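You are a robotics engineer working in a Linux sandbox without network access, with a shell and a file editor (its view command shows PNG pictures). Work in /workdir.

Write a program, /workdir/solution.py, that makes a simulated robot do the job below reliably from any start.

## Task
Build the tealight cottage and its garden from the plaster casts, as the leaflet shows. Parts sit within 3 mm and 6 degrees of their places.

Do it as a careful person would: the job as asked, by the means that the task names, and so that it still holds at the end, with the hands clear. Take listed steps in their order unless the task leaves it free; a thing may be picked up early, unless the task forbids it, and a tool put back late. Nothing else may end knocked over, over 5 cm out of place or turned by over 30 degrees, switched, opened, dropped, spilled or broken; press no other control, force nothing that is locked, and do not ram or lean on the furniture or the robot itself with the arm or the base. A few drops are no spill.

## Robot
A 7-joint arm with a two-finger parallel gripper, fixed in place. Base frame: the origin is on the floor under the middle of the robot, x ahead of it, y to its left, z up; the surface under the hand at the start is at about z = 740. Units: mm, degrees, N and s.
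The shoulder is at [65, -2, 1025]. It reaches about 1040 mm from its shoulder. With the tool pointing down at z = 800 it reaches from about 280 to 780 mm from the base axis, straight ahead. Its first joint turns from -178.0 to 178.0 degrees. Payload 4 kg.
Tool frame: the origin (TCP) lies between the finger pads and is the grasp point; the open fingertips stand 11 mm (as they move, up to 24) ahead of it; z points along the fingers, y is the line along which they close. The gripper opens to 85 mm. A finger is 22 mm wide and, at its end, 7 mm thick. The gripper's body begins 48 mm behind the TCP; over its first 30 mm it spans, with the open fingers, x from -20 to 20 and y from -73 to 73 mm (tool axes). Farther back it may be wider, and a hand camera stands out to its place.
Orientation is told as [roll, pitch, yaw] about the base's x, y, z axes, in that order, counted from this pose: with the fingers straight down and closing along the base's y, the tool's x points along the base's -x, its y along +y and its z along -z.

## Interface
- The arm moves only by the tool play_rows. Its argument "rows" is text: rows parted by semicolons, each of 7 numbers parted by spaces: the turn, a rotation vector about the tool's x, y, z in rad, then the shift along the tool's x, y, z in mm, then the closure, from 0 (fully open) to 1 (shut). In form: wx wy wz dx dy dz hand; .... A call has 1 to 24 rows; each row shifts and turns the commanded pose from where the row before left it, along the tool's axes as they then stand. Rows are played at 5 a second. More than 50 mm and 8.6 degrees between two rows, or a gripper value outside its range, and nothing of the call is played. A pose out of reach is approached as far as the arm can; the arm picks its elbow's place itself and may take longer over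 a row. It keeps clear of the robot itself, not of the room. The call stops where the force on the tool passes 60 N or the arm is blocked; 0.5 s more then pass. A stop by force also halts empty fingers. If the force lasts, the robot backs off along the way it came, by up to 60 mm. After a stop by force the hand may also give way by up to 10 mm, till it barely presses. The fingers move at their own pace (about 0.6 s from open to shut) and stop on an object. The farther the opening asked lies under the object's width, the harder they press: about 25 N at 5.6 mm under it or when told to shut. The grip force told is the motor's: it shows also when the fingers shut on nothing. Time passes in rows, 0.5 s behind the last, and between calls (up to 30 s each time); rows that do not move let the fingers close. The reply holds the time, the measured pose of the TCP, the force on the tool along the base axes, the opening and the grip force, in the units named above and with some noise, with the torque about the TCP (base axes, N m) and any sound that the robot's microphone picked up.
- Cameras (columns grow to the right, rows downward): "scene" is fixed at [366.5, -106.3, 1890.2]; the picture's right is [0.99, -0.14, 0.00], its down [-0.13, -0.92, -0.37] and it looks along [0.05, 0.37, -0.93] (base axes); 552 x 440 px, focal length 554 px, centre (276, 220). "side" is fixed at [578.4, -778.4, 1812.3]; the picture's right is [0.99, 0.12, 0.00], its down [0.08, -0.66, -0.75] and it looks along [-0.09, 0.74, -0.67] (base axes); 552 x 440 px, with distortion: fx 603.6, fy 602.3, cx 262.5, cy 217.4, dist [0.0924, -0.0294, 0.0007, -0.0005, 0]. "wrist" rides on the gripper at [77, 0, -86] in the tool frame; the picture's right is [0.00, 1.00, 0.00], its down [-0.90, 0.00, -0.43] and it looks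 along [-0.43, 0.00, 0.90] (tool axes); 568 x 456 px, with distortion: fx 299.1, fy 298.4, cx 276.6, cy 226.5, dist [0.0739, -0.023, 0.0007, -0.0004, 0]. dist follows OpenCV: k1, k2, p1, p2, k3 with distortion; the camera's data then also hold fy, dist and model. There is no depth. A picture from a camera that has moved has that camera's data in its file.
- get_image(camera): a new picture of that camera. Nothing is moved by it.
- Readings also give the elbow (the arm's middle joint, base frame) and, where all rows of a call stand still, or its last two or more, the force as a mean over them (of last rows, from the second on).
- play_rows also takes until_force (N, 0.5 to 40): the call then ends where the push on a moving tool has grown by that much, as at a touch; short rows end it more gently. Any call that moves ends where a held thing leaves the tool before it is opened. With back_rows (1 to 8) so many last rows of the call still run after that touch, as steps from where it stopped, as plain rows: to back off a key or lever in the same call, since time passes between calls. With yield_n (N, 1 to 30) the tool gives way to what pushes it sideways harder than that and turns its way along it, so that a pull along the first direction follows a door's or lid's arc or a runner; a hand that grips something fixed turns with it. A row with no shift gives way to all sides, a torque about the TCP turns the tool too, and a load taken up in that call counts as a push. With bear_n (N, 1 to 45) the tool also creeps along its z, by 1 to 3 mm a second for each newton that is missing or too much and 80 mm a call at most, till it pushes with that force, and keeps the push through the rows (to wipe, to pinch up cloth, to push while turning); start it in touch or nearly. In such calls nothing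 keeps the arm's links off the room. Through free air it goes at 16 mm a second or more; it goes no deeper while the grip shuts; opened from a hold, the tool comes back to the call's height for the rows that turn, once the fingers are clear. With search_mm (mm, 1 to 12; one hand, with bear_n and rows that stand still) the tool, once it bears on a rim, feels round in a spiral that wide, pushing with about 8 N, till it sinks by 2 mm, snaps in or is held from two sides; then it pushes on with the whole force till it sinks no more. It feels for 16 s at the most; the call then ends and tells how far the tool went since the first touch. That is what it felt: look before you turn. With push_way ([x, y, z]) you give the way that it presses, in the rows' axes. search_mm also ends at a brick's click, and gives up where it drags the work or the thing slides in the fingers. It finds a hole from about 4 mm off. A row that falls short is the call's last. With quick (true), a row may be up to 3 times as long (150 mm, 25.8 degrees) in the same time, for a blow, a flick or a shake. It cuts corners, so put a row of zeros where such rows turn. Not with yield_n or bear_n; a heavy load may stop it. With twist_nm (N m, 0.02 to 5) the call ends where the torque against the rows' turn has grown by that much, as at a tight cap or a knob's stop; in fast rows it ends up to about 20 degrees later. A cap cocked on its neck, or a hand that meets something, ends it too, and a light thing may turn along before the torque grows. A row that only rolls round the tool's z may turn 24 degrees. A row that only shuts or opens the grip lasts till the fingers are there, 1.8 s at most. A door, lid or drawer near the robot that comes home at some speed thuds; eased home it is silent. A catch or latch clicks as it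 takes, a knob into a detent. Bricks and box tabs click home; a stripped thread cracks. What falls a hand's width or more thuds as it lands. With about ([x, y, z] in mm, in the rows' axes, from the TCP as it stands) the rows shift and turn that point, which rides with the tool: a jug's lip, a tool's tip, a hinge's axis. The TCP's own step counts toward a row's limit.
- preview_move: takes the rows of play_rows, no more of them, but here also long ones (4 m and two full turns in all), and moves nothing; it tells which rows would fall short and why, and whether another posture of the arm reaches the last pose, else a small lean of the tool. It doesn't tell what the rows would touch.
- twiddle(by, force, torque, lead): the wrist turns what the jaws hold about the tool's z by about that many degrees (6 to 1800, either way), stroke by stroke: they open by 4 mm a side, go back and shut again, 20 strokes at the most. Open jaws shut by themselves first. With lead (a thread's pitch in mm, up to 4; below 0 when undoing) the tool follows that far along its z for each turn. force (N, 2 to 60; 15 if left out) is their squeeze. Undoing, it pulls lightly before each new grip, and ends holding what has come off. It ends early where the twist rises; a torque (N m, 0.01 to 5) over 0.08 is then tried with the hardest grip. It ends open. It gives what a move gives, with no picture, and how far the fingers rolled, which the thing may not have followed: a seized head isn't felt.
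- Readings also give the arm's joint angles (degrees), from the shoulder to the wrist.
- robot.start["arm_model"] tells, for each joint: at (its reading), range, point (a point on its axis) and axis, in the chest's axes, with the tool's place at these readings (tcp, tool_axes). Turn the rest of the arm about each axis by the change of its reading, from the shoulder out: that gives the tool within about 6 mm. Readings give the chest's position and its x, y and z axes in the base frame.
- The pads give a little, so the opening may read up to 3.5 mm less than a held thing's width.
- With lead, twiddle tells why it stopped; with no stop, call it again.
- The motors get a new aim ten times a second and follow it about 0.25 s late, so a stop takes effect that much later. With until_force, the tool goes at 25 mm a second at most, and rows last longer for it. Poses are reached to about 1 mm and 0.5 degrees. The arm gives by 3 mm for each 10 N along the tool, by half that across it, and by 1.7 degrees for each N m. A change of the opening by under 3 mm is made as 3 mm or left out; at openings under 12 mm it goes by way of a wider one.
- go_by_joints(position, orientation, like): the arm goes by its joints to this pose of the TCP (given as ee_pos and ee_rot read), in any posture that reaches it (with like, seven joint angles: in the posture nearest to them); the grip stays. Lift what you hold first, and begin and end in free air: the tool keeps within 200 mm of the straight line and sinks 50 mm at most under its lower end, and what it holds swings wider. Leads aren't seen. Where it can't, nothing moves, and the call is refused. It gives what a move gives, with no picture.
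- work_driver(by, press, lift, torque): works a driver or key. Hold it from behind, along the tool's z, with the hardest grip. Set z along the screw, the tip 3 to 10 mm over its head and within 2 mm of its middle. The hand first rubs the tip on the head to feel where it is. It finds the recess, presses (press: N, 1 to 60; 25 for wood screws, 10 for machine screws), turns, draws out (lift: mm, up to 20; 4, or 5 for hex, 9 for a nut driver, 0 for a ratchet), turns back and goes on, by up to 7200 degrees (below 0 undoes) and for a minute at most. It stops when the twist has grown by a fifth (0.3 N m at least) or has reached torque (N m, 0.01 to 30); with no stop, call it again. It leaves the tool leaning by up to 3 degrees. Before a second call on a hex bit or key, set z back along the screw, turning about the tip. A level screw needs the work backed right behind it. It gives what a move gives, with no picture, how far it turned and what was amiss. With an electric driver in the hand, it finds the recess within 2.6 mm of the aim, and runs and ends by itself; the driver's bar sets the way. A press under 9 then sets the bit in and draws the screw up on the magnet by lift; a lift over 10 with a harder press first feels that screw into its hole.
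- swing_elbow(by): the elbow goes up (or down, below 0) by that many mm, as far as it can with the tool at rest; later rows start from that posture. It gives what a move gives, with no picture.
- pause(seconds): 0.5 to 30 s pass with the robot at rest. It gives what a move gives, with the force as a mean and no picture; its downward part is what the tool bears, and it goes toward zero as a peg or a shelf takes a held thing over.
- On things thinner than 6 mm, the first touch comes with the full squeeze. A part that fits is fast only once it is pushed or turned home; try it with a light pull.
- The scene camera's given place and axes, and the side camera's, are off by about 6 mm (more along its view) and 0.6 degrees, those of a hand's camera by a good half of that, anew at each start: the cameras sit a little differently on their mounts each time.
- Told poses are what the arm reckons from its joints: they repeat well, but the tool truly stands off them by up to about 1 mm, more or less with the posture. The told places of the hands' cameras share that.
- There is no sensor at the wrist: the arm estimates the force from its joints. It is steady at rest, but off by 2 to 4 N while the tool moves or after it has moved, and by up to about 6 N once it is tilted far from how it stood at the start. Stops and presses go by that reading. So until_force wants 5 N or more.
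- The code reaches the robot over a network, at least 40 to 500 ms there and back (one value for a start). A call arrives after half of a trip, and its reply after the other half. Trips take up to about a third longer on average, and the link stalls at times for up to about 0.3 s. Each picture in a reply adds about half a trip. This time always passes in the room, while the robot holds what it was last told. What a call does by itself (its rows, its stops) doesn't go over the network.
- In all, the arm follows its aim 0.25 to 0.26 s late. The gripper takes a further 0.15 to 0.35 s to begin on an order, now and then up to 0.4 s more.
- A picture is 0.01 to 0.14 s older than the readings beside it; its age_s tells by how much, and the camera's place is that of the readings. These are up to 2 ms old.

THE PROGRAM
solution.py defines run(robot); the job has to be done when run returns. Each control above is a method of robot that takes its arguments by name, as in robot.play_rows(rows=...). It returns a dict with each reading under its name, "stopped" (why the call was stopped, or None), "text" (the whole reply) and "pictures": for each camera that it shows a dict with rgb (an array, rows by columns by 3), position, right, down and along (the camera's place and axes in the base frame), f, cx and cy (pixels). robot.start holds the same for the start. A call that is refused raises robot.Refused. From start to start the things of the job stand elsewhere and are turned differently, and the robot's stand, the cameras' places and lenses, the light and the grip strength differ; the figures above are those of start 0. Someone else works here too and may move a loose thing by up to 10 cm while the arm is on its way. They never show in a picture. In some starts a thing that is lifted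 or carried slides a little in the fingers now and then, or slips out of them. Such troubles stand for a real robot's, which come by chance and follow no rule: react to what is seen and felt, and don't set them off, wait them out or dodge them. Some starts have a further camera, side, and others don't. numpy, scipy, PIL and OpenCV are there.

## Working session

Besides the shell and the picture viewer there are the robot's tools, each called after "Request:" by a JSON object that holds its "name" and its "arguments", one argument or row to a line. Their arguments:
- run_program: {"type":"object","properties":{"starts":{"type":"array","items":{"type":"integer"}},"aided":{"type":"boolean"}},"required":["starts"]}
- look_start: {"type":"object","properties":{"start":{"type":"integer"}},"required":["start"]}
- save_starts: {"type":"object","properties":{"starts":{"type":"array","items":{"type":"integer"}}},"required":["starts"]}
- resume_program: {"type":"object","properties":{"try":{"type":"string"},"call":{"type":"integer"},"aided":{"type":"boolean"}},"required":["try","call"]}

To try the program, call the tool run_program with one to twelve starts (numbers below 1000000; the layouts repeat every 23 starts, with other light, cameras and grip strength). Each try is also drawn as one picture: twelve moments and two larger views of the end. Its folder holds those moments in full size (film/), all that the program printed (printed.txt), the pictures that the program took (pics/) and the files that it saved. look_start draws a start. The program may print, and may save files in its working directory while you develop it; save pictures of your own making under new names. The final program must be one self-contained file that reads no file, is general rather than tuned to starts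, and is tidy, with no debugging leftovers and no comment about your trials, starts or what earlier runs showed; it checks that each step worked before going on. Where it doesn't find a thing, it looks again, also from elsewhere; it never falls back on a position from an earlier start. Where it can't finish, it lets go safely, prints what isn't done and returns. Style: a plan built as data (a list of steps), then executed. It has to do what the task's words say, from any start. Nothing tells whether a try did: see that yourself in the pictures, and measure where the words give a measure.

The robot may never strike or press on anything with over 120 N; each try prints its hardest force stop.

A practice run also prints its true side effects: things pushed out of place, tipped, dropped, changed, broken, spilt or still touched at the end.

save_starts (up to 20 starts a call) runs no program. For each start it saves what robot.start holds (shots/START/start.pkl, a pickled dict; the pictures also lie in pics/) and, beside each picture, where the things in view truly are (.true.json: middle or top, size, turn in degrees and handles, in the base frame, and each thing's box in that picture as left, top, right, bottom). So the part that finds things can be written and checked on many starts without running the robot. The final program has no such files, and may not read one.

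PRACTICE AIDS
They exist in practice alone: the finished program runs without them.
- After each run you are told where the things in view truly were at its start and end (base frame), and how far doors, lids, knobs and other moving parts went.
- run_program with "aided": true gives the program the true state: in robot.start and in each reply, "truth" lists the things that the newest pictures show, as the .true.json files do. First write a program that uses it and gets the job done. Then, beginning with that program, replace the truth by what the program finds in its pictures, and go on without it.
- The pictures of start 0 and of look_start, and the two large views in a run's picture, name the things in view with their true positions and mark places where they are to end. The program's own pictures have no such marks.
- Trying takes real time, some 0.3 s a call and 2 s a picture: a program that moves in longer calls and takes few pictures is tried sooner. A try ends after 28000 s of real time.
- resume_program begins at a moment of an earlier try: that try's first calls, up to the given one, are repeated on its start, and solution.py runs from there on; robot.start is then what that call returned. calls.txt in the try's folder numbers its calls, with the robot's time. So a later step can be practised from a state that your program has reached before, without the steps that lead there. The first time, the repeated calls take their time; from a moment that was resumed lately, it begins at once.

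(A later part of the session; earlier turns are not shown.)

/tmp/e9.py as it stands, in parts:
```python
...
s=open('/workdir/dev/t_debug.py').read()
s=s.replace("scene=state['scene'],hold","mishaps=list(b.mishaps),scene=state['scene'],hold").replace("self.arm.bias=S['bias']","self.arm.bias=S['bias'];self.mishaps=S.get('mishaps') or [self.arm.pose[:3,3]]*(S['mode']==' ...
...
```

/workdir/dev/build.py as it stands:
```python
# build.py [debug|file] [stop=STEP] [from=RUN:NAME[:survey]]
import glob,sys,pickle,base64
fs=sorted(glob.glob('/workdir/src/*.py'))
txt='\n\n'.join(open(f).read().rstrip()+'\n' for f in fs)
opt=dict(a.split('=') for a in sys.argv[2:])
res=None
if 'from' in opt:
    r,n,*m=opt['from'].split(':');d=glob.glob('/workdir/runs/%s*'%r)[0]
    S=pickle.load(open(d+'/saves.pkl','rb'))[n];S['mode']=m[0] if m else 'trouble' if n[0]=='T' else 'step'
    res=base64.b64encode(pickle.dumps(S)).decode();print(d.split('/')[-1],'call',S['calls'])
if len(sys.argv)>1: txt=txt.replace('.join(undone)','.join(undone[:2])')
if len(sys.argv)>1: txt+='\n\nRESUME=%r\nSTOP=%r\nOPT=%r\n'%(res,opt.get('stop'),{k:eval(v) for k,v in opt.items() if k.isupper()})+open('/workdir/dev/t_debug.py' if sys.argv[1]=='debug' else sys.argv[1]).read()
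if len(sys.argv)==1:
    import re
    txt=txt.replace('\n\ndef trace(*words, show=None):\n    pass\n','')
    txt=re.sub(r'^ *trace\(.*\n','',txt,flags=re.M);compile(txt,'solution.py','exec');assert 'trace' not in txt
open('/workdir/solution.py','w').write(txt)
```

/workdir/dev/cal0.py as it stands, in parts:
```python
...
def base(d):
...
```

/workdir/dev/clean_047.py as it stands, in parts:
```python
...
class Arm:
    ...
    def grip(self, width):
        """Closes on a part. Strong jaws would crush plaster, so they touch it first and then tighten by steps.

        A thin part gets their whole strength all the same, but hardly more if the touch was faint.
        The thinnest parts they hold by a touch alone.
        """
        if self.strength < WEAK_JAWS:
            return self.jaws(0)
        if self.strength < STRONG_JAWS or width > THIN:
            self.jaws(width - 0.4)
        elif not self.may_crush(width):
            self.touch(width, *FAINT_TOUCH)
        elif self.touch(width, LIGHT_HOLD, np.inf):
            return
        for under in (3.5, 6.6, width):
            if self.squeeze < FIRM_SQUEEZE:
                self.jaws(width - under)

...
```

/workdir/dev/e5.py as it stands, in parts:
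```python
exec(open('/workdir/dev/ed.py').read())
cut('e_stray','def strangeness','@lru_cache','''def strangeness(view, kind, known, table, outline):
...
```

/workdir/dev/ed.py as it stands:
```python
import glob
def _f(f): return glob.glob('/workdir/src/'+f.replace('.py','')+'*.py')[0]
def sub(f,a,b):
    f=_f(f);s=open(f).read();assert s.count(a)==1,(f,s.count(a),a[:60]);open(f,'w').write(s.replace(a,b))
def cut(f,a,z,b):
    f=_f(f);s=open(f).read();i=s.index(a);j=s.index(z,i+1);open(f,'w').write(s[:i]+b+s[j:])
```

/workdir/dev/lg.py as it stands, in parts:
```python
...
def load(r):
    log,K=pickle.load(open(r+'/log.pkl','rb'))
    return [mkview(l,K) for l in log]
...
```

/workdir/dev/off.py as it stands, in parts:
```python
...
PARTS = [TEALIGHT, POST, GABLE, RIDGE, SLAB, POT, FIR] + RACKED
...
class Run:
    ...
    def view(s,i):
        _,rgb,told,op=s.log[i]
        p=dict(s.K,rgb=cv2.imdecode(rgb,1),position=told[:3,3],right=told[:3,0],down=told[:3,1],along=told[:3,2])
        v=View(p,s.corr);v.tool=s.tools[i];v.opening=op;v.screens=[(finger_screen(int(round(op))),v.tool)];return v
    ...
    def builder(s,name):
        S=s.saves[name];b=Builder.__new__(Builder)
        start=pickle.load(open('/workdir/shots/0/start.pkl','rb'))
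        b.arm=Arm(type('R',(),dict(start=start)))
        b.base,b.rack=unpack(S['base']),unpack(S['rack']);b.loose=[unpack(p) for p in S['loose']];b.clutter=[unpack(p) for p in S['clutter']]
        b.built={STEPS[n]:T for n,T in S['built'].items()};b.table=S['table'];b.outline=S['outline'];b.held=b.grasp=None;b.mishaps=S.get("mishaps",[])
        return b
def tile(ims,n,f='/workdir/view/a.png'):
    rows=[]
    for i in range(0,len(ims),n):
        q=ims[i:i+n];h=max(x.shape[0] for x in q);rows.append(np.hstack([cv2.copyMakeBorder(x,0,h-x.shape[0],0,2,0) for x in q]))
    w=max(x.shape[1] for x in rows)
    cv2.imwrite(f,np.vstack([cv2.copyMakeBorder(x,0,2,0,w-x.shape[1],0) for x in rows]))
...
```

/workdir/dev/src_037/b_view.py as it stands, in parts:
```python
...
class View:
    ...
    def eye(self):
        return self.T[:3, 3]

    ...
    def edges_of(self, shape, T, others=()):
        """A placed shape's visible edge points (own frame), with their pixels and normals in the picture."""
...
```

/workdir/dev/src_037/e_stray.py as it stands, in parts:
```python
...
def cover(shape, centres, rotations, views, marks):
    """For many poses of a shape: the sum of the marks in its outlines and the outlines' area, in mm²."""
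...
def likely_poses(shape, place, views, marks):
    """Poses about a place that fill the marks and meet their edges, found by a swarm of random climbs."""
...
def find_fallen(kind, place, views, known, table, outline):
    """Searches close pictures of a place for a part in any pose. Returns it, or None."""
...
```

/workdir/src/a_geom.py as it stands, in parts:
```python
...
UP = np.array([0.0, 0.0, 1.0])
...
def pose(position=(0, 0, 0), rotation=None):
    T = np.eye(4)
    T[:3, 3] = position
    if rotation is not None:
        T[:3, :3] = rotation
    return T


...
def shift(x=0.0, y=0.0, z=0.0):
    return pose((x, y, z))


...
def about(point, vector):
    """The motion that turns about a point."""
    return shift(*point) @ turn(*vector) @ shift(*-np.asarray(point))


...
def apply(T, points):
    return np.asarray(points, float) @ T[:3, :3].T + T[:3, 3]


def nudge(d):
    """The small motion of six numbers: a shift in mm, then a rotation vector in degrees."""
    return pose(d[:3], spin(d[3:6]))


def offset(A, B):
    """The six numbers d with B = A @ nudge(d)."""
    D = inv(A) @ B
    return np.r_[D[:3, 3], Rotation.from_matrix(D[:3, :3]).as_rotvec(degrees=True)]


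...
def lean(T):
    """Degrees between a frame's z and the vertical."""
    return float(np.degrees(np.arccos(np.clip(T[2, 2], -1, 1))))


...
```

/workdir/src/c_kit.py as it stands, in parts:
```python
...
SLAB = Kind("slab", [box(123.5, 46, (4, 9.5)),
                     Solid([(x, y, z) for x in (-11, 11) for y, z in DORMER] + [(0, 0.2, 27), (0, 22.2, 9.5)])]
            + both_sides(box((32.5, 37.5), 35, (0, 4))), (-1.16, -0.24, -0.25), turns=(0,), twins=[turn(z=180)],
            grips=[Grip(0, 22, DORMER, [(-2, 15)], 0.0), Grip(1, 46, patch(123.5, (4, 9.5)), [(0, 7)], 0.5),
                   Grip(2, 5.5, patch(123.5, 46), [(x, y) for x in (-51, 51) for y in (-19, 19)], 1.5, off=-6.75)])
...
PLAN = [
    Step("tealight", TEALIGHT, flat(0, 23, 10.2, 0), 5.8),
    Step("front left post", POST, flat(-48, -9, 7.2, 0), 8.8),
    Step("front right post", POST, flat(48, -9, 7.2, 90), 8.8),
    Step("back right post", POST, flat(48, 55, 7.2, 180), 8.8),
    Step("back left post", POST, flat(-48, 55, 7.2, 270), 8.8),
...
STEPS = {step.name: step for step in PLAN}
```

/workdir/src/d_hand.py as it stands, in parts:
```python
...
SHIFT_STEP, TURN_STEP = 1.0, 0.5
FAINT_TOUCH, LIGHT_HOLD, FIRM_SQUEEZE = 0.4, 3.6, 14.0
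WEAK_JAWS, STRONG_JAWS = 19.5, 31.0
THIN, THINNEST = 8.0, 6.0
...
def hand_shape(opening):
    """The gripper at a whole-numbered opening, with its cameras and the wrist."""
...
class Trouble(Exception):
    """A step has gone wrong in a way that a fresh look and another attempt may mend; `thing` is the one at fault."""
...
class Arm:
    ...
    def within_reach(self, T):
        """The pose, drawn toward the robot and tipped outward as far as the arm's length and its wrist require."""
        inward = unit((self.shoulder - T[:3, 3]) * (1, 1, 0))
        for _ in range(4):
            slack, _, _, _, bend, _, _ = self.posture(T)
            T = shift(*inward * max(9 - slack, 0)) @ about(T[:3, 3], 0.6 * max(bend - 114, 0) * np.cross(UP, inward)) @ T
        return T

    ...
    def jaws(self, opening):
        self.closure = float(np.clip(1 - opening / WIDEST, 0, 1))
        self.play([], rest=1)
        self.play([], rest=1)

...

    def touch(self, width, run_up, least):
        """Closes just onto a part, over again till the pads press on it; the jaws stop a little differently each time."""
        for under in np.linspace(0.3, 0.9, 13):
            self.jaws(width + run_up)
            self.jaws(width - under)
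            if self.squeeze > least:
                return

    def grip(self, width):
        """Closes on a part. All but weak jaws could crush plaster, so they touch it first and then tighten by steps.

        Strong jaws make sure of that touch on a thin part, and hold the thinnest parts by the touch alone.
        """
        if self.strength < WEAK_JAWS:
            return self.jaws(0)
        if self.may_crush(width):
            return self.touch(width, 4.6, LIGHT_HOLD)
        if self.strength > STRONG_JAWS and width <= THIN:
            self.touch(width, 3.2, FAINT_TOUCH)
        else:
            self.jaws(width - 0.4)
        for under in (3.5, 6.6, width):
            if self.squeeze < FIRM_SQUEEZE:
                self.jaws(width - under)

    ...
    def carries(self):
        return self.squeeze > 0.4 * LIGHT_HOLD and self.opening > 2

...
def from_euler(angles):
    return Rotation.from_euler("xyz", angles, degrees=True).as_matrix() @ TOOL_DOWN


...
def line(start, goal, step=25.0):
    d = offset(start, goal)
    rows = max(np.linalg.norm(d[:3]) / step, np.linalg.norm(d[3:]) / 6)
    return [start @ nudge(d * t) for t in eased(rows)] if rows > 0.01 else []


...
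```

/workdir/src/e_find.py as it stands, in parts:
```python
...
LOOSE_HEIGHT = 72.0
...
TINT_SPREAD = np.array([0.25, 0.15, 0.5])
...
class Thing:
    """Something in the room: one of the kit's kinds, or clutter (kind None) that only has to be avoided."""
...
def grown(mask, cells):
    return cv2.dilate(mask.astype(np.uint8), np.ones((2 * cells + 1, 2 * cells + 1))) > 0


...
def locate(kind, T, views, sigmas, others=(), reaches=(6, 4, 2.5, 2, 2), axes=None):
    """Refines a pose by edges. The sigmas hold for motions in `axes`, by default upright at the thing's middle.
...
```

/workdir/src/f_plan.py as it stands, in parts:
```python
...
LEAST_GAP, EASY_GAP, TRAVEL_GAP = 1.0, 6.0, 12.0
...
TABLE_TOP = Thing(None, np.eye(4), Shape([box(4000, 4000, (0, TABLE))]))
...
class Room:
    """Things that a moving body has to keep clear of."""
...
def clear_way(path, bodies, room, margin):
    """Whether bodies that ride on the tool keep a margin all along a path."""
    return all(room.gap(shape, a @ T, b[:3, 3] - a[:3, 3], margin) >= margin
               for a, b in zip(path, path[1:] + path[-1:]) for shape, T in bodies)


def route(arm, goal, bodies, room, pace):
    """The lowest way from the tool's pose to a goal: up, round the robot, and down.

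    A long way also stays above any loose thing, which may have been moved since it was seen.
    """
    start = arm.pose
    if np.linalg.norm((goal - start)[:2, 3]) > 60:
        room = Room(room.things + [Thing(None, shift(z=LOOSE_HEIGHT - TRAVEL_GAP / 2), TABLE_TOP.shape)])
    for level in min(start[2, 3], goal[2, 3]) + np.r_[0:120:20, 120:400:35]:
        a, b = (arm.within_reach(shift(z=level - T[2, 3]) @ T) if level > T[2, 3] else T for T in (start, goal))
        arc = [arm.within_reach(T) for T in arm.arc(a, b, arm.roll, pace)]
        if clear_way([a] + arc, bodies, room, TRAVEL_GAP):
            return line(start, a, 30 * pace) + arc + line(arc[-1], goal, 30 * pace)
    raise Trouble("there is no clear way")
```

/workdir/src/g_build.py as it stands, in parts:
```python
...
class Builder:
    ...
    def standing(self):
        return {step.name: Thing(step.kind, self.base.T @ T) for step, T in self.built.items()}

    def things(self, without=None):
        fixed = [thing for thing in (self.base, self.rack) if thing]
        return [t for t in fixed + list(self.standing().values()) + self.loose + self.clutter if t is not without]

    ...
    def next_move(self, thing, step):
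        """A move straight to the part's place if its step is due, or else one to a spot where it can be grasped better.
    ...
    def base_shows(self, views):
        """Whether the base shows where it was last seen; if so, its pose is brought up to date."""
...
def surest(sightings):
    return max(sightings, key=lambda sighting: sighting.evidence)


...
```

```bash
cd /workdir && python3 - <<'E'
exec(open('dev/ed.py').read())
sub('d_hand','FAINT_TOUCH, LIGHT_HOLD, FIRM_SQUEEZE = 0.4, 3.6, 14.0\n','FAINT_TOUCH, LIGHT_HOLD = (0.4, 2.2), (3.6, np.inf)\nLEAST_SQUEEZE, FIRM_SQUEEZE = 1.4, 14.0\n')
cut('d_hand','    def touch(self','    def grip(self','''    def touch(self, width, run_up, least, most):
        """Closes just onto a part, over again till the pads press as wanted; the jaws stop a little differently each time."""
        under = 0.3
        for _ in range(16):
            self.jaws(width + run_up)
            self.jaws(width - under)
            if least < self.squeeze < most:
                return
            under = min(under + 0.05, 0.9) if self.squeeze <= least else 0.3

''')
sub('d_hand','4.6, LIGHT_HOLD)','4.6, *LIGHT_HOLD)')
sub('d_hand','3.2, FAINT_TOUCH)','3.2, *FAINT_TOUCH)')
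sub('d_hand','Strong jaws make sure of that touch on a thin part, and hold the thinnest parts by the touch alone.','A thin part gets their whole strength all the same, but hardly more if the touch was faint.\n        The thinnest parts strong jaws hold by a touch alone.')
sub('d_hand','0.4 * LIGHT_HOLD','LEAST_SQUEEZE')
cut('f_plan','def route(arm','    raise Trouble("there is no clear way")','''def doorway(arm, T, bodies, room):
    """Where the way from a pose turns upward: at that pose, or back along the tool if something overhangs it."""
    def merit(door):
        way = (door - T)[:3, 3]
        gap = min(room.gap(shape, a @ ridden, sweep) for shape, ridden in bodies for a, sweep in ((T, way), (door, 200 * UP)))
        return max(gap, LEAST_GAP) - np.linalg.norm(way) / 40

    return max([T] + [arm.within_reach(T @ shift(z=-back)) for back in (20, 40, 60)], key=merit)


def route(arm, goal, bodies, room, pace):
    """The lowest way from the tool's pose to a goal: out, up, round the robot, down and in.

    A long way also stays above any loose thing, which may have been moved since it was seen.
    """
    start, end = (doorway(arm, T, bodies, room) for T in (arm.pose, goal))
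    if np.linalg.norm((end - start)[:2, 3]) > 60:
        room = Room(room.things + [Thing(None, shift(z=LOOSE_HEIGHT - TRAVEL_GAP / 2), TABLE_TOP.shape)])
    for level in min(start[2, 3], end[2, 3]) + np.r_[0:120:20, 120:400:35]:
        a, b = (arm.within_reach(shift(z=level - T[2, 3]) @ T) if level > T[2, 3] else T for T in (start, end))
        arc = [arm.within_reach(T) for T in arm.arc(a, b, arm.roll, pace)]
        if clear_way([a] + arc, bodies, room, TRAVEL_GAP):
            up = line(arm.pose, start, 15) + line(start, a, 30 * pace)
            return up + arc + line(arc[-1], end, 30 * pace) + line(end, goal, 15)
''')
E
cat > dev/x34.py <<'E'
exec(open('/workdir/dev/off.py').read())
# least gap between the hand and the built parts along what was commanded, per step
for d in sorted(glob.glob('/workdir/runs/%s*'%sys.argv[1])):
    R=Run(d);C=pickle.load(open(R.d+'/calls.pkl','rb'));S=R.saves;out=[]
    names=[s.name for s in PLAN if s.name in S]
    for n,nxt in zip(names,names[1:]+[None]):
        b=R.builder(n);st=b.standing();room=Room(list(st.values())) if st else None
        if not room: continue
        least=(6,0)
        for i in range(S[n]['calls'],S[nxt]['calls'] if nxt else len(C)):
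            m,k,r=C[i]
            if m!='play_rows': continue
            p=next(c[2] for c in C[i-1::-1] if 'ee_pos' in c[2]);T=pose(np.array(p['ee_pos']),from_euler(p['ee_rot']))
            rows=[np.array(row.split(),float) for row in k['rows'].split(';')]
            if max(np.linalg.norm(v[3:6]) for v in rows)<9: continue
            for v in rows:
                U=T@nudge(np.r_[v[3:6],np.degrees(v[:3])]);g=room.gap(hand_shape(int(p['opening'])),T,(U-T)[:3,3],least[0]);T=U
                if g<least[0]: least=(g,i+1)
        if least[0]<3.5: out.append('%s %.1f@%d'%(n,*least))
    print(d.split('/')[-1],'; '.join(out),flush=True)
E
(python3 dev/x34.py 054 > /tmp/a.txt 2>&1 & python3 dev/x34.py 034 >/tmp/b.txt 2>&1; wait); cat /tmp/a.txt /tmp/b.txt
```

```text
054_start1 left fir 2.9@584
054_start109 
054_start110 left fir 2.9@674; right fir 2.4@700
054_start116 right fir 3.5@646
054_start13 left fir 1.8@648
054_start22 right fir 3.3@687
054_start27 left fir 2.6@776; right fir 2.4@804
054_start43 left fir 3.5@636
054_start49 
054_start60 left fence 3.1@607; right fir 3.2@690
054_start61 right fir 2.7@585
054_start9 right fir 0.2@687
034_start36 right fence 2.8@520; right fir 3.1@557
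034_start37 left fence 1.7@550; left fir 2.8@619
034_start38 
034_start39 left fir 3.3@610
034_start40 left fir 3.1@574
034_start41 left fence 3.1@617
034_start42 left fir 3.3@639; right fir 2.9@688
034_start43 left fir 3.4@674
034_start44 left fir 3.2@615; right fir 3.4@646
034_start45 right fir 2.8@598
034_start46 left fir 3.2@683; right fir 1.9@712
034_start47 left fir 2.5@654
```

```bash
cd /workdir && cat > dev/x35.py <<'E'
exec(open('/workdir/dev/off.py').read())
for r,n,c in [('054_start9','right fir',687),('054_start13','left fir',648),('034_start37','left fence',550),('034_start46','right fir',712),('054_start27','right fir',804),('054_start110','right fir',700)]:
    R=Run(r);C=pickle.load(open(R.d+'/calls.pkl','rb'));b=R.builder(n);room=Room([TABLE_TOP,b.base]+list(b.standing().values()))
    for i in (c-2,c-1):
        p=next(x[2] for x in C[i::-1] if 'ee_pos' in x[2]);T=pose(np.array(p['ee_pos']),from_euler(p['ee_rot']));h=hand_shape(int(p['opening']))
        t=time.time();D=doorway(b.arm,T,[(h,np.eye(4))],room);t=time.time()-t
        print(r,n,i+1,'z',round(T[2,3]),'op',p['opening'],'lean',round(180-lean(T)),'at %.1f up %.1f'%(room.gap(h,T),room.gap(h,T,200*UP)),'back',np.linalg.norm((D-T)[:3,3]).round(),'%.1f %.1f'%(room.gap(h,T,(D-T)[:3,3]),room.gap(h,D,200*UP)),'%.2fs'%t)
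E
python3 dev/x35.py; python3 dev/build.py debug "from=054_start9:right fir"
```

```text
054_start9 right fir 686 z 887 op 29.6 lean 24 at 6.0 up 6.0 back 0.0 6.0 6.0 0.01s
054_start9 right fir 687 z 809 op 29.6 lean 30 at 4.8 up 0.0 back 20.0 4.8 6.0 0.01s
054_start13 left fir 647 z 786 op 42.5 lean 2 at 1.9 up 1.9 back 0.0 1.9 1.9 0.01s
054_start13 left fir 648 z 842 op 42.5 lean 2 at 6.0 up 6.0 back 0.0 6.0 6.0 0.01s
034_start37 left fence 549 z 786 op 18.0 lean 30 at 1.7 up 0.0 back 20.0 1.7 6.0 0.01s
034_start37 left fence 550 z 817 op 18.0 lean 30 at 6.0 up 6.0 back 0.0 6.0 6.0 0.00s
034_start46 right fir 711 z 785 op 42.5 lean 2 at 2.1 up 2.1 back 0.0 2.1 2.1 0.01s
034_start46 right fir 712 z 843 op 42.5 lean 2 at 6.0 up 6.0 back 0.0 6.0 6.0 0.01s
054_start27 right fir 803 z 787 op 42.6 lean 1 at 2.5 up 2.5 back 0.0 2.5 2.5 0.01s
054_start27 right fir 804 z 843 op 42.6 lean 1 at 6.0 up 6.0 back 0.0 6.0 6.0 0.01s
054_start110 right fir 699 z 785 op 42.3 lean 1 at 2.4 up 3.0 back 0.0 2.4 3.0 0.01s
054_start110 right fir 700 z 842 op 42.3 lean 1 at 6.0 up 6.0 back 0.0 6.0 6.0 0.01s
054_start9 call 671
```

Request:
{"name": "resume_program", "arguments": {
  "try": "054_start9",
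  "call": 671
}}

```text
start 9: the program ran to its end; ended at 1375 s after 46 calls; force stops 0; side effects: none; picture: runs/055_start9/film.png
truly, at the start (base frame, mm): garden base middle [494.0, 355.0, 748.0], turned -49.0 degrees; battery tealight middle [409.0, 238.0, 757.0], turned -141.0 degrees; corner post middle [567.0, 199.0, 776.0], turned -87.0 degrees; corner post middle [452.0, 751.0, 776.0], turned -20.0 degrees; corner post middle [281.0, 599.0, 776.0], turned -136.0 degrees; corner post middle [335.0, 261.0, 776.0], turned 162.0 degrees; picket fence middle [301.0, 463.0, 764.0], turned -55.0 degrees; picket fence middle [334.0, 486.0, 764.0], turned -55.0 degrees; side wall middle [366.0, 509.0, 776.0], turned -55.0 degrees; side wall middle [399.0, 532.0, 776.0], turned -55.0 degrees; door wall middle [432.0, 555.0, 776.0], turned -55.0 degrees; window wall middle [465.0, 578.0, 776.0], turned -55.0 degrees; cottage gable middle [159.0, 622.0, 770.0], turned 88.0 degrees; roof slab middle [680.0, 236.0, 754.0], turned -115.0 degrees; chimney pot middle [711.0, 105.0, 752.0], turned -112.0 degrees; potted fir middle [880.0, 229.0, 769.0], turned 136.0 degrees
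truly, at the end (base frame, mm): garden base middle [494.0, 355.0, 748.0], turned -49.0 degrees; battery tealight middle [511.0, 371.0, 767.0], turned -145.0 degrees; corner post middle [455.0, 386.0, 783.0], turned -49.0 degrees; corner post middle [503.0, 428.0, 783.0], turned -139.0 degrees; corner post middle [519.0, 313.0, 783.0], turned 41.0 degrees; corner post middle [567.0, 355.0, 783.0], turned 131.0 degrees; picket fence middle [472.0, 278.0, 764.0], turned -49.0 degrees; picket fence middle [414.0, 345.0, 764.0], turned -48.0 degrees; side wall middle [543.0, 334.0, 784.0], turned 41.0 degrees; side wall middle [480.0, 406.0, 784.0], turned 41.0 degrees; door wall middle [487.0, 349.0, 784.0], turned -49.0 degrees; window wall middle [535.0, 391.0, 784.0], turned -48.0 degrees; cottage gable middle [543.0, 335.0, 842.0], turned 131.0 degrees; roof slab middle [536.0, 393.0, 842.0], turned 132.0 degrees; chimney pot middle [479.0, 406.0, 873.0], turned -117.0 degrees; potted fir middle [520.0, 275.0, 777.0], turned -78.0 degrees
The cottage and its garden are built.
built 20 N 32.6 presses 1
```

```bash
cd /workdir && cat src/e_stray.py
```

```text
# ---------------------------------------------------------------- finding parts that have fallen

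SEARCH_REACH = 130.0
DICE = np.random.default_rng(0)


def silhouette(view, hulls):
    """The pixels that some convex sets of points cover; what reaches behind the camera is cut off."""
    mask = np.zeros(view.rgb.shape[:2], np.uint8)
    for hull in hulls:
        local = apply(inv(view.T), hull)
        if local[:, 2].min() < 30 < local[:, 2].max():
            local = np.linspace(local[:, None], local[None], 30).reshape(-1, 3)
        if local[:, 2].max() > 30:
            paint(mask, [view.pixels(local[local[:, 2] >= 30])], 1)
    return mask > 0


def strangeness(view, kind, known, table, outline):
    """Per pixel: 1 where something unknown has the colour of a kind, below 0 where the table, the base or the
    rack seems to lie bare, and 0 where it can't be told."""
    tint = tints(view.rgb) - table
    hidden = grown(~silhouette(view, [np.c_[outline[:, 0], np.full(len(outline), TABLE)]]), 8)
    marks = 1.0 * ((((tint - kind.tint) / TINT_SPREAD)[..., :2] ** 2).sum(-1) < 4)
    for thing in known:
        covered = silhouette(view, [apply(thing.T, solid.points) for solid in thing.shape.material])
        if thing.kind in (BASE, RACK) and covered.any():
            odd = tint - np.median(tint[covered], axis=0)
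            marks[without_specks(covered & (odd[..., 0] > -0.07) & (np.abs(odd[..., 1]) < 0.1) & (odd[..., 2] < 0.3), 200)] = -0.3
            hidden |= grown(covered, 2) & grown(~covered, 2)
        else:
            hidden |= grown(covered, 2)
    marks[without_specks(is_table(tint), 200)] = -1
    marks[hidden] = np.minimum(marks[hidden], 0) / 3
    return cv2.GaussianBlur((marks * ~hand_mask(view)).astype(np.float32), (0, 0), 1.5)


@lru_cache(maxsize=None)
def skin(shape):
    """Points spread evenly over a shape's surface (about its centre), with their normals scaled to their areas."""
    triangles = np.vstack([s.points[s.hull.simplices] for s in shape.material])
    normals = np.vstack([s.hull.equations[:, :3] for s in shape.material])
    areas = np.linalg.norm(np.cross(triangles[:, 1] - triangles[:, 0], triangles[:, 2] - triangles[:, 0]), axis=1) / 2
    picks = DICE.choice(len(areas), 4000, p=areas / areas.sum())
    points, normals = np.einsum("nk,nkd->nd", DICE.dirichlet([1, 1, 1], 4000), triangles[picks]), normals[picks]
    outer = ~np.any([s.depth(points + 0.1 * normals) > 0 for s in shape.material], axis=0)
    keys = np.c_[np.floor(points / np.sqrt(areas.sum() / 110)), np.round(normals)][outer]
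    labels = np.unique(keys + 0.0, axis=0, return_inverse=True)[1].ravel()
    groups = labels == np.arange(labels.max() + 1)[:, None]
    return groups @ points[outer] / groups.sum(1)[:, None] - shape.centre, groups @ normals[outer] * areas.sum() / 4000


def cover(shape, centres, rotations, views, marks):
    """For many poses of a shape: the sum of the marks in its outlines and the outlines' area, in mm²."""
    points, normals = (a @ rotations.transpose(0, 2, 1) for a in skin(shape))
    points = points + centres[:, None]
    total = area = 0.0
    for view, mark in zip(views, marks):
        pixels = view.project(points)
        shown = np.abs((normals * unit(view.eye - centres)[:, None]).sum(-1)) / 2
        total = total + (shown * view.sample(mark, pixels) * view.within(pixels)).sum(1)
        area = area + shown.sum(1)
    return total - 0.1 * area * np.maximum(TABLE - 1 - points[..., 2].min(1), 0), area


def edge_distances(view, mark):
    """How far each pixel lies from an edge of the marked area: a picture for each direction, one below the other."""
    near = grown(mark > 0.4, 4)
    return np.vstack([cv2.distanceTransform((~(near & (ridge > 0.25))).astype(np.uint8), cv2.DIST_L2, 3)
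                      for ridge in np.split(view.ridges, DIRECTIONS)]).clip(0, 100)


def contour(shape, centres, rotations, views, distances, reach):
    """For many poses of a shape: how well its edges lie on those of the pictures, from 0 to 1."""
    points, tangents, n1, n2, crease = shape.marks
    some = np.linspace(0, len(points) - 1, min(len(points), int(240 - 160 * crease.mean()))).astype(int)
    points, tangents, n1, n2 = (a[some] @ rotations.transpose(0, 2, 1) for a in (points - shape.centre, tangents, n1, n2))
    points, met, shown = points + centres[:, None], 0.0, 1e-6
    for view, distance in zip(views, distances):
        a, b = ((n * (view.eye - centres)[:, None]).sum(-1) > 0 for n in (n1, n2))
        poses, picks = np.nonzero((a != b) | a & crease[some] & (not shape.matt))
        pixels = view.project(points[poses, picks])
        way = view.project(points[poses, picks] + tangents[poses, picks]) - pixels
        weights = np.linalg.norm(way, axis=1) * view.within(pixels)
        x, y = np.clip(pixels + 0.5, 0, view.size - 1).astype(int).T
        layer = np.round(np.arctan2(-way[:, 0], way[:, 1]) / np.pi * DIRECTIONS).astype(int) % DIRECTIONS
        met = met + np.bincount(poses, weights / (1 + (distance[y + layer * view.size[1], x] / reach) ** 2), len(centres))
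        shown = shown + np.bincount(poses, weights, len(centres))
    return met / shown


def likely_poses(shape, place, views, marks):
    """Poses about a place that fill the marks and meet their edges, found by a swarm of random climbs."""
    def merit(centres, rotations, reach):
        total, area = cover(shape, centres, rotations, views, marks)
        return total / (area + usual_area) + contour(shape, centres, rotations, views, distances, reach)

    usual_area = len(views) * np.linalg.norm(skin(shape)[1], axis=1).sum() / 4
    distances = [edge_distances(view, mark) for view, mark in zip(views, marks)]
    steps = np.arange(-SEARCH_REACH, SEARCH_REACH, 4)
    cells = np.stack(np.meshgrid(place[0] + steps, place[1] + steps, TABLE + np.arange(3, 145, 4)), axis=-1)
    cells = cells.reshape(len(steps), -1, 3)
    shown = np.array([view.sample(mark, view.project(cells)) * view.within(view.project(cells))
                      for view, mark in zip(views, marks)])
    cells = cells[(shown.sum(0) > 1.2) & (shown.min(0) > -0.7)]
    if not len(cells):
        return []
    centres = cells[DICE.integers(len(cells), size=3000)]
    rotations = Rotation.from_quat(DICE.normal(size=(3000, 4))).as_matrix()
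    for count, rounds, stride, reach in ((3000, 2, 0.4, 8), (1000, 10, 0.25, 6), (350, 25, 0.14, 4), (100, 40, 0.06, 2.5)):
        merits = merit(centres, rotations, reach)
        best = np.argsort(-merits)[:count]
        centres, rotations, merits = centres[best], rotations[best], merits[best]
        for _ in range(rounds):
            moves = DICE.normal(size=(count, 6)) * DICE.uniform(0, stride, (count, 1))
            trial = centres + moves[:, :3] * shape.radius * 0.6, Rotation.from_rotvec(moves[:, 3:]).as_matrix() @ rotations
            new = merit(*trial, reach)
            better = new > merits
            centres[better], rotations[better], merits[better] = trial[0][better], trial[1][better], new[better]
    poses = []
    for k in np.argsort(-merits):
        T = pose(centres[k], rotations[k]) @ shift(*-shape.centre)
        if all(cKDTree(apply(other, shape.corners)).query(apply(T, shape.corners))[0].max() > 3.5 for other in poses):
            poses.append(T)
    return poses[:12]


def settled(shape, T, known):
    """A pose, brought to rest on the table, the base or the rack where it nearly does so."""
    normals = Solid(shape.corners).planes[:, :3] @ T[:3, :3].T
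    down = normals[normals[:, 2].argmin()]
    if down[2] < -np.cos(max(np.radians(2.5), 1.5 / shape.radius)):
        T = about(apply(T, shape.centre), np.degrees(np.cross(UP, down))) @ T
    tops = [thing.top for thing in known if thing.kind in (BASE, RACK) and thing.underlies(apply(T, shape.centre))]
    gap = min(apply(T, shape.corners)[:, 2].min() - np.r_[TABLE, tops], key=abs)
    return shift(z=-gap * (abs(gap) < 1.7)) @ T


def right_way_round(thing, views, others):
    """Settles what a part's outline leaves open. A wall's shutters tell which wall it is and where its top is."""
    def turned(angle):
        return thing.T @ about(thing.shape.centre, (0, angle, 0))

    if thing.kind.turns is ROUND:
        return Thing(thing.kind, thing.T @ turn(z=heading(thing.T[2])))
    if thing.kind is RIDGE and lean(thing.T) > 90:
        return Thing(RIDGE, turned(180))
    if thing.kind is SIDE_WALL:
        readings = [Thing(SIDE_WALL, turned(angle)) for angle in (0, 90, 180, 270)]
    elif thing.kind.shutters:
        readings = [Thing(kind, turned(angle)) for kind in (DOOR_WALL, WINDOW_WALL) for angle in (0, 180)]
    else:
        return thing
    trace("blue", [round(paintwork(wall, wall.kind.shutters, views, others)[:, 0].mean(), 2) for wall in readings])
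    return max(readings, key=lambda wall: paintwork(wall, wall.kind.shutters, views, others)[:, 0].mean())


def find_fallen(kind, place, views, known, table, outline):
    """Searches close pictures of a place for a part in any pose. Returns it, or None."""
    marks = [strangeness(view, kind, known, table, outline) for view in views]
    others, fits = [thing.body for thing in known if thing.kind], []
    for T in likely_poses(kind.shape, place, views, marks):
        fit = locate(kind, T, views, [4, 4, 4, 8, 8, 8], others, (7, 5, 3, 2, 2))
        total, area = cover(kind.shape, apply(fit.T, [kind.shape.centre]), fit.T[None, :3, :3], views, marks)
        trace("fallen", kind.name, round(fit.support, 2), round(fit.evidence), (total / area).round(2), apply(fit.T, kind.shape.centre).round(1), fit.T[2, :3].round(2))
        if total[0] > 0.1 * area[0] and fit.support > 0.55:
            fits.append(fit)
    if not fits:
        return None
    best = locate(kind, settled(kind.shape, surest(fits).T, known), views, [2, 2, 0, 0, 0, 3], others, (4, 2.5, 2))
    trace("found", kind.name, round(best.support, 2), apply(best.T, kind.shape.centre).round(1), best.T[2, :3].round(2), show=(views[-1], kind.shape, best.T, others))
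    return right_way_round(Thing(kind, best.T), views, others)
```

```bash
cd /workdir && sed -n 620,670p runs/054_start9/trace.txt | cut -c1-150
```

```text
STEP front slab @707
base 0.87 [-0.39  0.64 -0.06 -0.    0.   -0.03]
[280/221] verify front slab 0.38 [ -0.65  -0.88  -1.65   0.26   2.91 179.56] [-55. -55. -57. -82. -96.] 3
elbow 15 5
elbow 10 5
fallen slab 0.34 -88 [0.27] [455.4 347.2 795.8] [ 0.88  0.16 -0.44]
fallen slab 0.4 -52 [0.39] [473.5 343.  791.8] [ 0.74 -0.4  -0.54]
fallen slab 0.34 -87 [0.32] [463.3 354.8 797.7] [ 0.93  0.12 -0.35]
fallen slab 0.33 -109 [0.3] [466.7 344.9 802.4] [-0.35  0.93  0.09]
fallen slab 0.34 -85 [0.38] [472.  342.9 787.6] [ 0.71 -0.45 -0.54]
fallen slab 0.33 -87 [0.27] [447.5 359.2 791.6] [-0.42  0.9   0.12]
fallen slab 0.39 -62 [0.26] [472.4 334.9 831.5] [-0.14 -0.8   0.59]
fallen slab 0.36 -92 [0.32] [463.8 341.7 794. ] [-0.48 -0.76 -0.43]
fallen slab 0.34 -77 [0.28] [448.8 357.9 788.6] [-0.4   0.88  0.25]
fallen slab 0.34 -85 [0.3] [469.1 345.9 797. ] [ 0.48 -0.87  0.1 ]
fallen slab 0.33 -95 [0.32] [460.2 350.3 794.5] [ 0.38 -0.92  0.09]
fallen slab 0.32 -104 [0.29] [467.5 351.6 796.5] [ 0.62  0.73 -0.31]
stock 4 []
base 0.89 [ 0.29 -0.45  0.33  0.01 -0.01  0.04]
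[281/244] verify front slab 0.37 [-0.01 -0.69 -0.33 -1.11 -0.53 -0.41] [ -55.  -60.  -75.  -97. -111.] 3
elbow 13 5
fallen slab 0.32 -104 [0.34] [460.5 349.7 798.4] [ 0.76  0.47 -0.44]
fallen slab 0.34 -92 [0.33] [458.7 348.1 796. ] [ 0.84  0.28 -0.46]
fallen slab 0.35 -85 [0.34] [456.5 347.6 794.4] [-0.82 -0.4  -0.42]
fallen slab 0.34 -125 [0.32] [473.3 346.4 823.3] [ 0.21 -0.78 -0.59]
fallen slab 0.35 -85 [0.33] [456.2 350.7 794.9] [-0.82 -0.3  -0.48]
fallen slab 0.35 -72 [0.4] [472.4 340.1 786. ] [ 0.66 -0.57 -0.5 ]
fallen slab 0.36 -110 [0.29] [476.7 344.  824.3] [-0.09  0.77 -0.64]
fallen slab 0.34 -85 [0.31] [446.4 344.6 774.9] [-0.27 -0.92 -0.28]
fallen slab 0.35 -74 [0.31] [465.3 341.5 794.2] [ 0.67  0.64 -0.39]
fallen slab 0.36 -64 [0.36] [471.8 339.9 783.5] [ 0.62 -0.48 -0.62]
fallen slab 0.34 -70 [0.3] [449.7 357.2 785.4] [-0.42  0.9   0.14]
fallen slab 0.35 -118 [0.27] [471.2 349.8 822.2] [-0.21  0.7  -0.68]
stock 3 []
base 0.94 [-0.16 -0.14  0.05  0.03  0.   -0.03]
[282/260] verify front slab 0.39 [-0.26  0.04  0.58 -1.33 -0.49 -0.09] [-46. -56. -66. -93. -92.] 3
elbow 19 4
fallen slab 0.36 -74 [0.28] [457.2 348.3 794. ] [ 0.81  0.34 -0.48]
fallen slab 0.36 -77 [0.32] [456.6 352.2 799.5] [ 0.81  0.34 -0.48]
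fallen slab 0.38 -85 [0.27] [478.7 343.5 820.5] [-0.12  0.73 -0.67]
fallen slab 0.32 -115 [0.32] [465.5 344.6 799.5] [ 0.73  0.5  -0.46]
fallen slab 0.33 -86 [0.33] [459.1 348.4 796. ] [-0.86 -0.3  -0.41]
fallen slab 0.35 -107 [0.31] [469.5 348.1 816.9] [ 0.21 -0.79 -0.57]
fallen slab 0.34 -111 [0.29] [459.8 357.6 811.9] [ 0.2  -0.81 -0.55]
fallen slab 0.45 -1 [0.26] [463.3 350.3 814.1] [ 0.21 -0.73 -0.65]
fallen slab 0.39 -75 [0.27] [475.5 343.2 820.2] [ 0.12 -0.69 -0.72]
fallen slab 0.33 -103 [0.32] [463.5 349.1 801.3] [ 0.86  0.18 -0.48]
fallen slab 0.32 -98 [0.32] [464.6 350.9 801.2] [ 0.82  0.41 -0.39]
fallen slab 0.36 -81 [0.28] [442.5 343.  785.3] [-0.32 -0.91 -0.26]
stock 2 []
cpu 178
```

```bash
cd /workdir && python3 - <<'E'
exec(open('dev/ed.py').read())
sub('e_stray','''    marks = 1.0 * ((((tint - kind.tint) / TINT_SPREAD)[..., :2] ** 2).sum(-1) < 4)
''','''    marks = 1.0 * (unlikeness(tint, kind) < 2)
''')
sub('e_stray','''        else:
            hidden |= grown(covered, 2)
''','''        elif not thing.kind or unlikeness(thing.kind.tint, kind) < 3:
            hidden |= grown(covered, 2)
''')
sub('e_stray','''def strangeness(''','''def unlikeness(tint, kind):
    """By how many of its usual spreads a colour differs from a kind's, brightness aside."""
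    return np.linalg.norm(((tint - kind.tint) / TINT_SPREAD)[..., :2], axis=-1)


def strangeness(''')
E
cat > dev/x36.py <<'E'
exec(open('/workdir/dev/off.py').read())
print({k.name:[o.name for o in PARTS if unlikeness(o.tint,k)>=3] for k in PARTS})
R=Run('054_start9');b=R.builder('front slab');step=STEPS['front slab']
b.built={s:s.place for s in PLAN if s is not step};b.loose=[]
def trace(*w,show=None): print(*w)
ims=[]
for i0 in (222,245,261):
    views=[R.view(i) for i in range(i0,i0+4)];b.base_shows(views)
    known=[t for t in b.things() if t.kind]
    place=Thing(SLAB,b.base.T@step.place).centre
    th=find_fallen(SLAB,place,views,known,b.table,b.outline)
    for v in views:
        im=v.rgb[...,::-1].copy();m=strangeness(v,SLAB,known,b.table,b.outline);im[m>0.5]//=2
        if th:
            for p in v.edges_of(th.shape,th.T)[1]: cv2.circle(im,tuple(p.round().astype(int)),1,(0,255,255),-1)
        ims.append(cv2.resize(im,None,fx=0.6,fy=0.6))
    if th:
        b.loose=[th];print(offset(b.base.T@step.place,th.T),b.next_move(th,step)[::2]);b.loose=[]
tile(ims,4)
E
python3 dev/x36.py | cut -c1-400
```

```text
{'tealight': ['slab'], 'post': ['slab'], 'gable': ['slab'], 'ridge': ['slab'], 'slab': ['tealight', 'post', 'gable', 'ridge', 'fir', 'fence', 'side wall', 'door wall', 'window wall'], 'chimney pot': ['fir'], 'fir': ['slab', 'chimney pot'], 'fence': ['slab'], 'side wall': ['slab'], 'door wall': ['slab'], 'window wall': ['slab']}
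base 0.88 [-0.05  0.13 -0.   -0.06  0.   -0.01]
fallen slab 0.84 373 [0.73] [473.6 338.8 835.4] [0.21 0.67 0.71]
fallen slab 0.74 269 [0.75] [473.6 338.8 835.5] [-0.21 -0.67  0.71]
fallen slab 0.49 20 [0.71] [470.1 350.7 820.6] [ 0.28 -0.65 -0.71]
fallen slab 0.38 -75 [0.79] [479.  347.3 823.5] [-0.14  0.74 -0.66]
fallen slab 0.41 -43 [0.72] [480.7 347.1 824.4] [ 0.19 -0.65 -0.74]
fallen slab 0.37 -92 [0.75] [478.7 345.5 820.5] [-0.06  0.75 -0.66]
fallen slab 0.56 85 [0.74] [469.2 341.2 834.1] [-0.22 -0.67  0.71]
fallen slab 0.43 -34 [0.72] [473.6 346.9 815.1] [ 0.2  -0.62 -0.76]
fallen slab 0.37 -97 [0.77] [480.9 348.9 823.5] [ 0.08 -0.81 -0.58]
fallen slab 0.4 -76 [0.71] [482.8 343.3 821.4] [ 0.38 -0.62 -0.69]
fallen slab 0.42 -34 [0.7] [481.8 345.4 820.9] [ 0.29 -0.55 -0.78]
fallen slab 0.54 59 [0.63] [495.9 337.  829.6] [-0.21  0.67 -0.71]
found slab 0.84 [473.6 338.8 835.4] [0.21 0.67 0.71]
[ -2.56 -15.55   5.35   7.28   3.64  22.79] (2.1863607394714895, True)
base 0.88 [-0.13 -0.1  -0.11 -0.01  0.03  0.01]
fallen slab 0.68 241 [0.77] [479.8 345.9 826.2] [ 0.21 -0.67 -0.71]
fallen slab 0.42 -41 [0.76] [480.3 348.2 824.1] [-0.14  0.71 -0.69]
fallen slab 0.49 33 [0.77] [480.9 345.9 827.2] [-0.2   0.67 -0.71]
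fallen slab 0.47 -8 [0.77] [476.5 349.5 822.3] [ 0.27 -0.71 -0.65]
fallen slab 0.35 -128 [0.73] [478.7 344.1 823.7] [-0.08  0.72 -0.69]
fallen slab 0.44 -14 [0.77] [481.  348.3 824.4] [-0.15  0.77 -0.63]
fallen slab 0.4 -53 [0.69] [478.2 347.9 814.2] [ 0.02 -0.75 -0.66]
fallen slab 0.37 -99 [0.72] [486.3 340.8 825.6] [-0.07  0.72 -0.69]
fallen slab 0.39 -79 [0.73] [475.5 349.7 823.7] [ 0.38 -0.67 -0.64]
fallen slab 0.39 -66 [0.73] [481.3 346.8 821.4] [-0.25  0.63 -0.73]
fallen slab 0.38 -86 [0.74] [479.9 346.8 820.1] [-0.39  0.74 -0.56]
fallen slab 0.38 -81 [0.69] [484.1 346.8 826.9] [ 0.   -0.77 -0.64]
found slab 0.68 [479.8 345.9 826.2] [ 0.21 -0.67 -0.71]
[  -1.39  -16.7    19.04 -169.15  -34.26    5.34] (18.6, True)
base 0.87 [ 0.14  0.04 -0.05 -0.02 -0.02 -0.01]
fallen slab 0.66 227 [0.77] [479.9 345.9 826. ] [-0.21  0.67 -0.71]
fallen slab 0.51 49 [0.76] [479.5 345.9 824.3] [-0.18  0.67 -0.72]
fallen slab 0.36 -110 [0.74] [480.7 347.4 826.4] [ 0.1  -0.69 -0.71]
fallen slab 0.84 377 [0.73] [473.6 338.8 835.5] [0.21 0.67 0.71]
fallen slab 0.84 381 [0.73] [473.6 338.8 835.5] [0.21 0.67 0.71]
fallen slab 0.58 98 [0.73] [472.6 339.4 833.8] [0.2  0.67 0.71]
fallen slab 0.38 -88 [0.71] [481.1 342.5 823.2] [-0.1   0.7  -0.71]
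fallen slab 0.49 19 [0.7] [470.7 350.5 821.2] [-0.27  0.65 -0.71]
fallen slab 0.37 -85 [0.74] [481.6 347.  820.8] [ 0.13 -0.82 -0.56]
fallen slab 0.37 -71 [0.76] [476.6 346.8 818.6] [ 0.17 -0.79 -0.59]
fallen slab 0.43 -31 [0.72] [480.  347.  817.9] [ 0.06 -0.75 -0.65]
fallen slab 0.38 -75 [0.72] [478.  349.6 827.6] [-0.13  0.75 -0.65]
found slab 0.84 [473.6 338.8 835.5] [0.21 0.67 0.71]
[ -2.6  -15.38   5.54   7.4    3.62  22.81] (2.1871081845672835, True)
```

View /workdir/view/a.png

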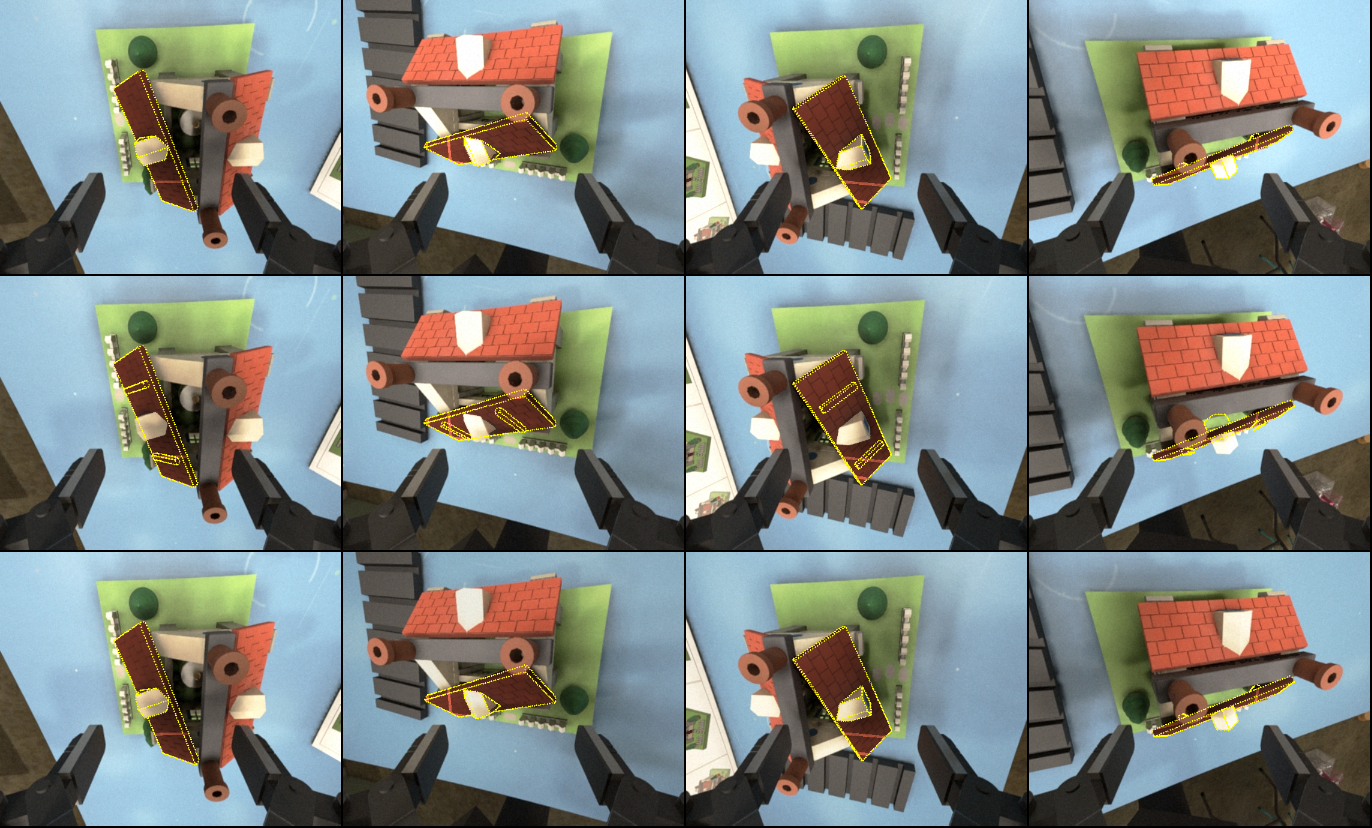

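```bash
cd /workdir && python3 - <<'E'
exec(open('dev/ed.py').read())
sub('e_stray','elif not thing.kind or unlikeness','elif thing.kind in (None, SLAB) or unlikeness')
cut('e_stray','    others, fits = [thing.body for thing in known if thing.kind], []','    best = locate(kind, settled','''    others = [thing.body for thing in known if thing.kind]

    def plausible(poses):
        for T in poses:
            fit = locate(kind, T, views, [4, 4, 4, 8, 8, 8], others, (7, 5, 3, 2, 2))
            total, area = cover(kind.shape, apply(fit.T, [kind.shape.centre]), fit.T[None, :3, :3], views, marks)
            trace("fallen", kind.name, round(fit.support, 2), round(fit.evidence), (total / area).round(2), apply(fit.T, kind.shape.centre).round(1), fit.T[2, :3].round(2))
            if total[0] > 0.1 * area[0] and fit.support > 0.55:
                yield fit

    fits = list(plausible(likely_poses(kind.shape, place, views, marks)))
    if not fits:
        return None
    fits += plausible([surest(fits).T @ about(kind.shape.material[0].points.mean(0), 180 * axis) for axis in np.eye(3)])
''')
E
python3 dev/x36.py | grep -A1 found; python3 dev/build.py debug "from=054_start9:front slab:survey"
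```

```text
found slab 0.84 [473.6 338.8 835.4] [0.21 0.67 0.71]
[ -2.56 -15.55   5.35   7.28   3.64  22.79] (2.1863607394714895, True)
--
found slab 0.85 [473.5 338.8 835.7] [0.21 0.67 0.71]
[ -2.54 -15.27   5.61   7.38   3.57  22.87] (2.1876198074253184, True)
--
found slab 0.84 [473.6 338.8 835.5] [0.21 0.67 0.71]
[ -2.6  -15.38   5.54   7.4    3.62  22.81] (2.1871081845672835, True)
054_start9 call 707
```

Request:
{"name": "resume_program", "arguments": {
  "try": "054_start9",
  "call": 707
}}

```text
start 9: the program ran to its end; ended at 1537 s after 84 calls; force stops 0; side effects: none; picture: runs/056_start9/film.png
truly, at the start (base frame, mm): garden base middle [494.0, 355.0, 748.0], turned -49.0 degrees; battery tealight middle [409.0, 238.0, 757.0], turned -141.0 degrees; corner post middle [567.0, 199.0, 776.0], turned -87.0 degrees; corner post middle [452.0, 751.0, 776.0], turned -20.0 degrees; corner post middle [281.0, 599.0, 776.0], turned -136.0 degrees; corner post middle [335.0, 261.0, 776.0], turned 162.0 degrees; picket fence middle [301.0, 463.0, 764.0], turned -55.0 degrees; picket fence middle [334.0, 486.0, 764.0], turned -55.0 degrees; side wall middle [366.0, 509.0, 776.0], turned -55.0 degrees; side wall middle [399.0, 532.0, 776.0], turned -55.0 degrees; door wall middle [432.0, 555.0, 776.0], turned -55.0 degrees; window wall middle [465.0, 578.0, 776.0], turned -55.0 degrees; cottage gable middle [159.0, 622.0, 770.0], turned 88.0 degrees; roof slab middle [680.0, 236.0, 754.0], turned -115.0 degrees; chimney pot middle [711.0, 105.0, 752.0], turned -112.0 degrees; potted fir middle [880.0, 229.0, 769.0], turned 136.0 degrees
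truly, at the end (base frame, mm): garden base middle [494.0, 355.0, 748.0], turned -49.0 degrees; battery tealight middle [511.0, 371.0, 767.0], turned -145.0 degrees; corner post middle [455.0, 386.0, 783.0], turned -49.0 degrees; corner post middle [503.0, 428.0, 783.0], turned -139.0 degrees; corner post middle [519.0, 313.0, 783.0], turned 41.0 degrees; corner post middle [567.0, 355.0, 783.0], turned 131.0 degrees; picket fence middle [472.0, 278.0, 764.0], turned -49.0 degrees; picket fence middle [414.0, 345.0, 764.0], turned -48.0 degrees; side wall middle [543.0, 334.0, 784.0], turned 41.0 degrees; door wall middle [487.0, 350.0, 784.0], turned -49.0 degrees; cottage gable middle [543.0, 334.0, 842.0], turned 132.0 degrees; roof slab middle [536.0, 393.0, 842.0], turned 131.0 degrees; chimney pot middle [479.0, 407.0, 873.0], turned -117.0 degrees; potted fir middle [520.0, 275.0, 777.0], turned -78.0 degrees; cottage gable middle [479.0, 407.0, 842.0], turned -49.0 degrees; roof slab middle [486.0, 348.0, 842.0], turned -49.0 degrees
The cottage and its garden are built.
built 20 N 32.6 presses 1
```

```bash
cd /workdir && python3 dev/build.py && python3 dev/lint.py && cp solution.py dev/clean_057.py && python3 dev/build.py debug
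```

```text
unused local __init__ layer
attrs never read set()
lines 2333 longest 130 over 130: 0
```

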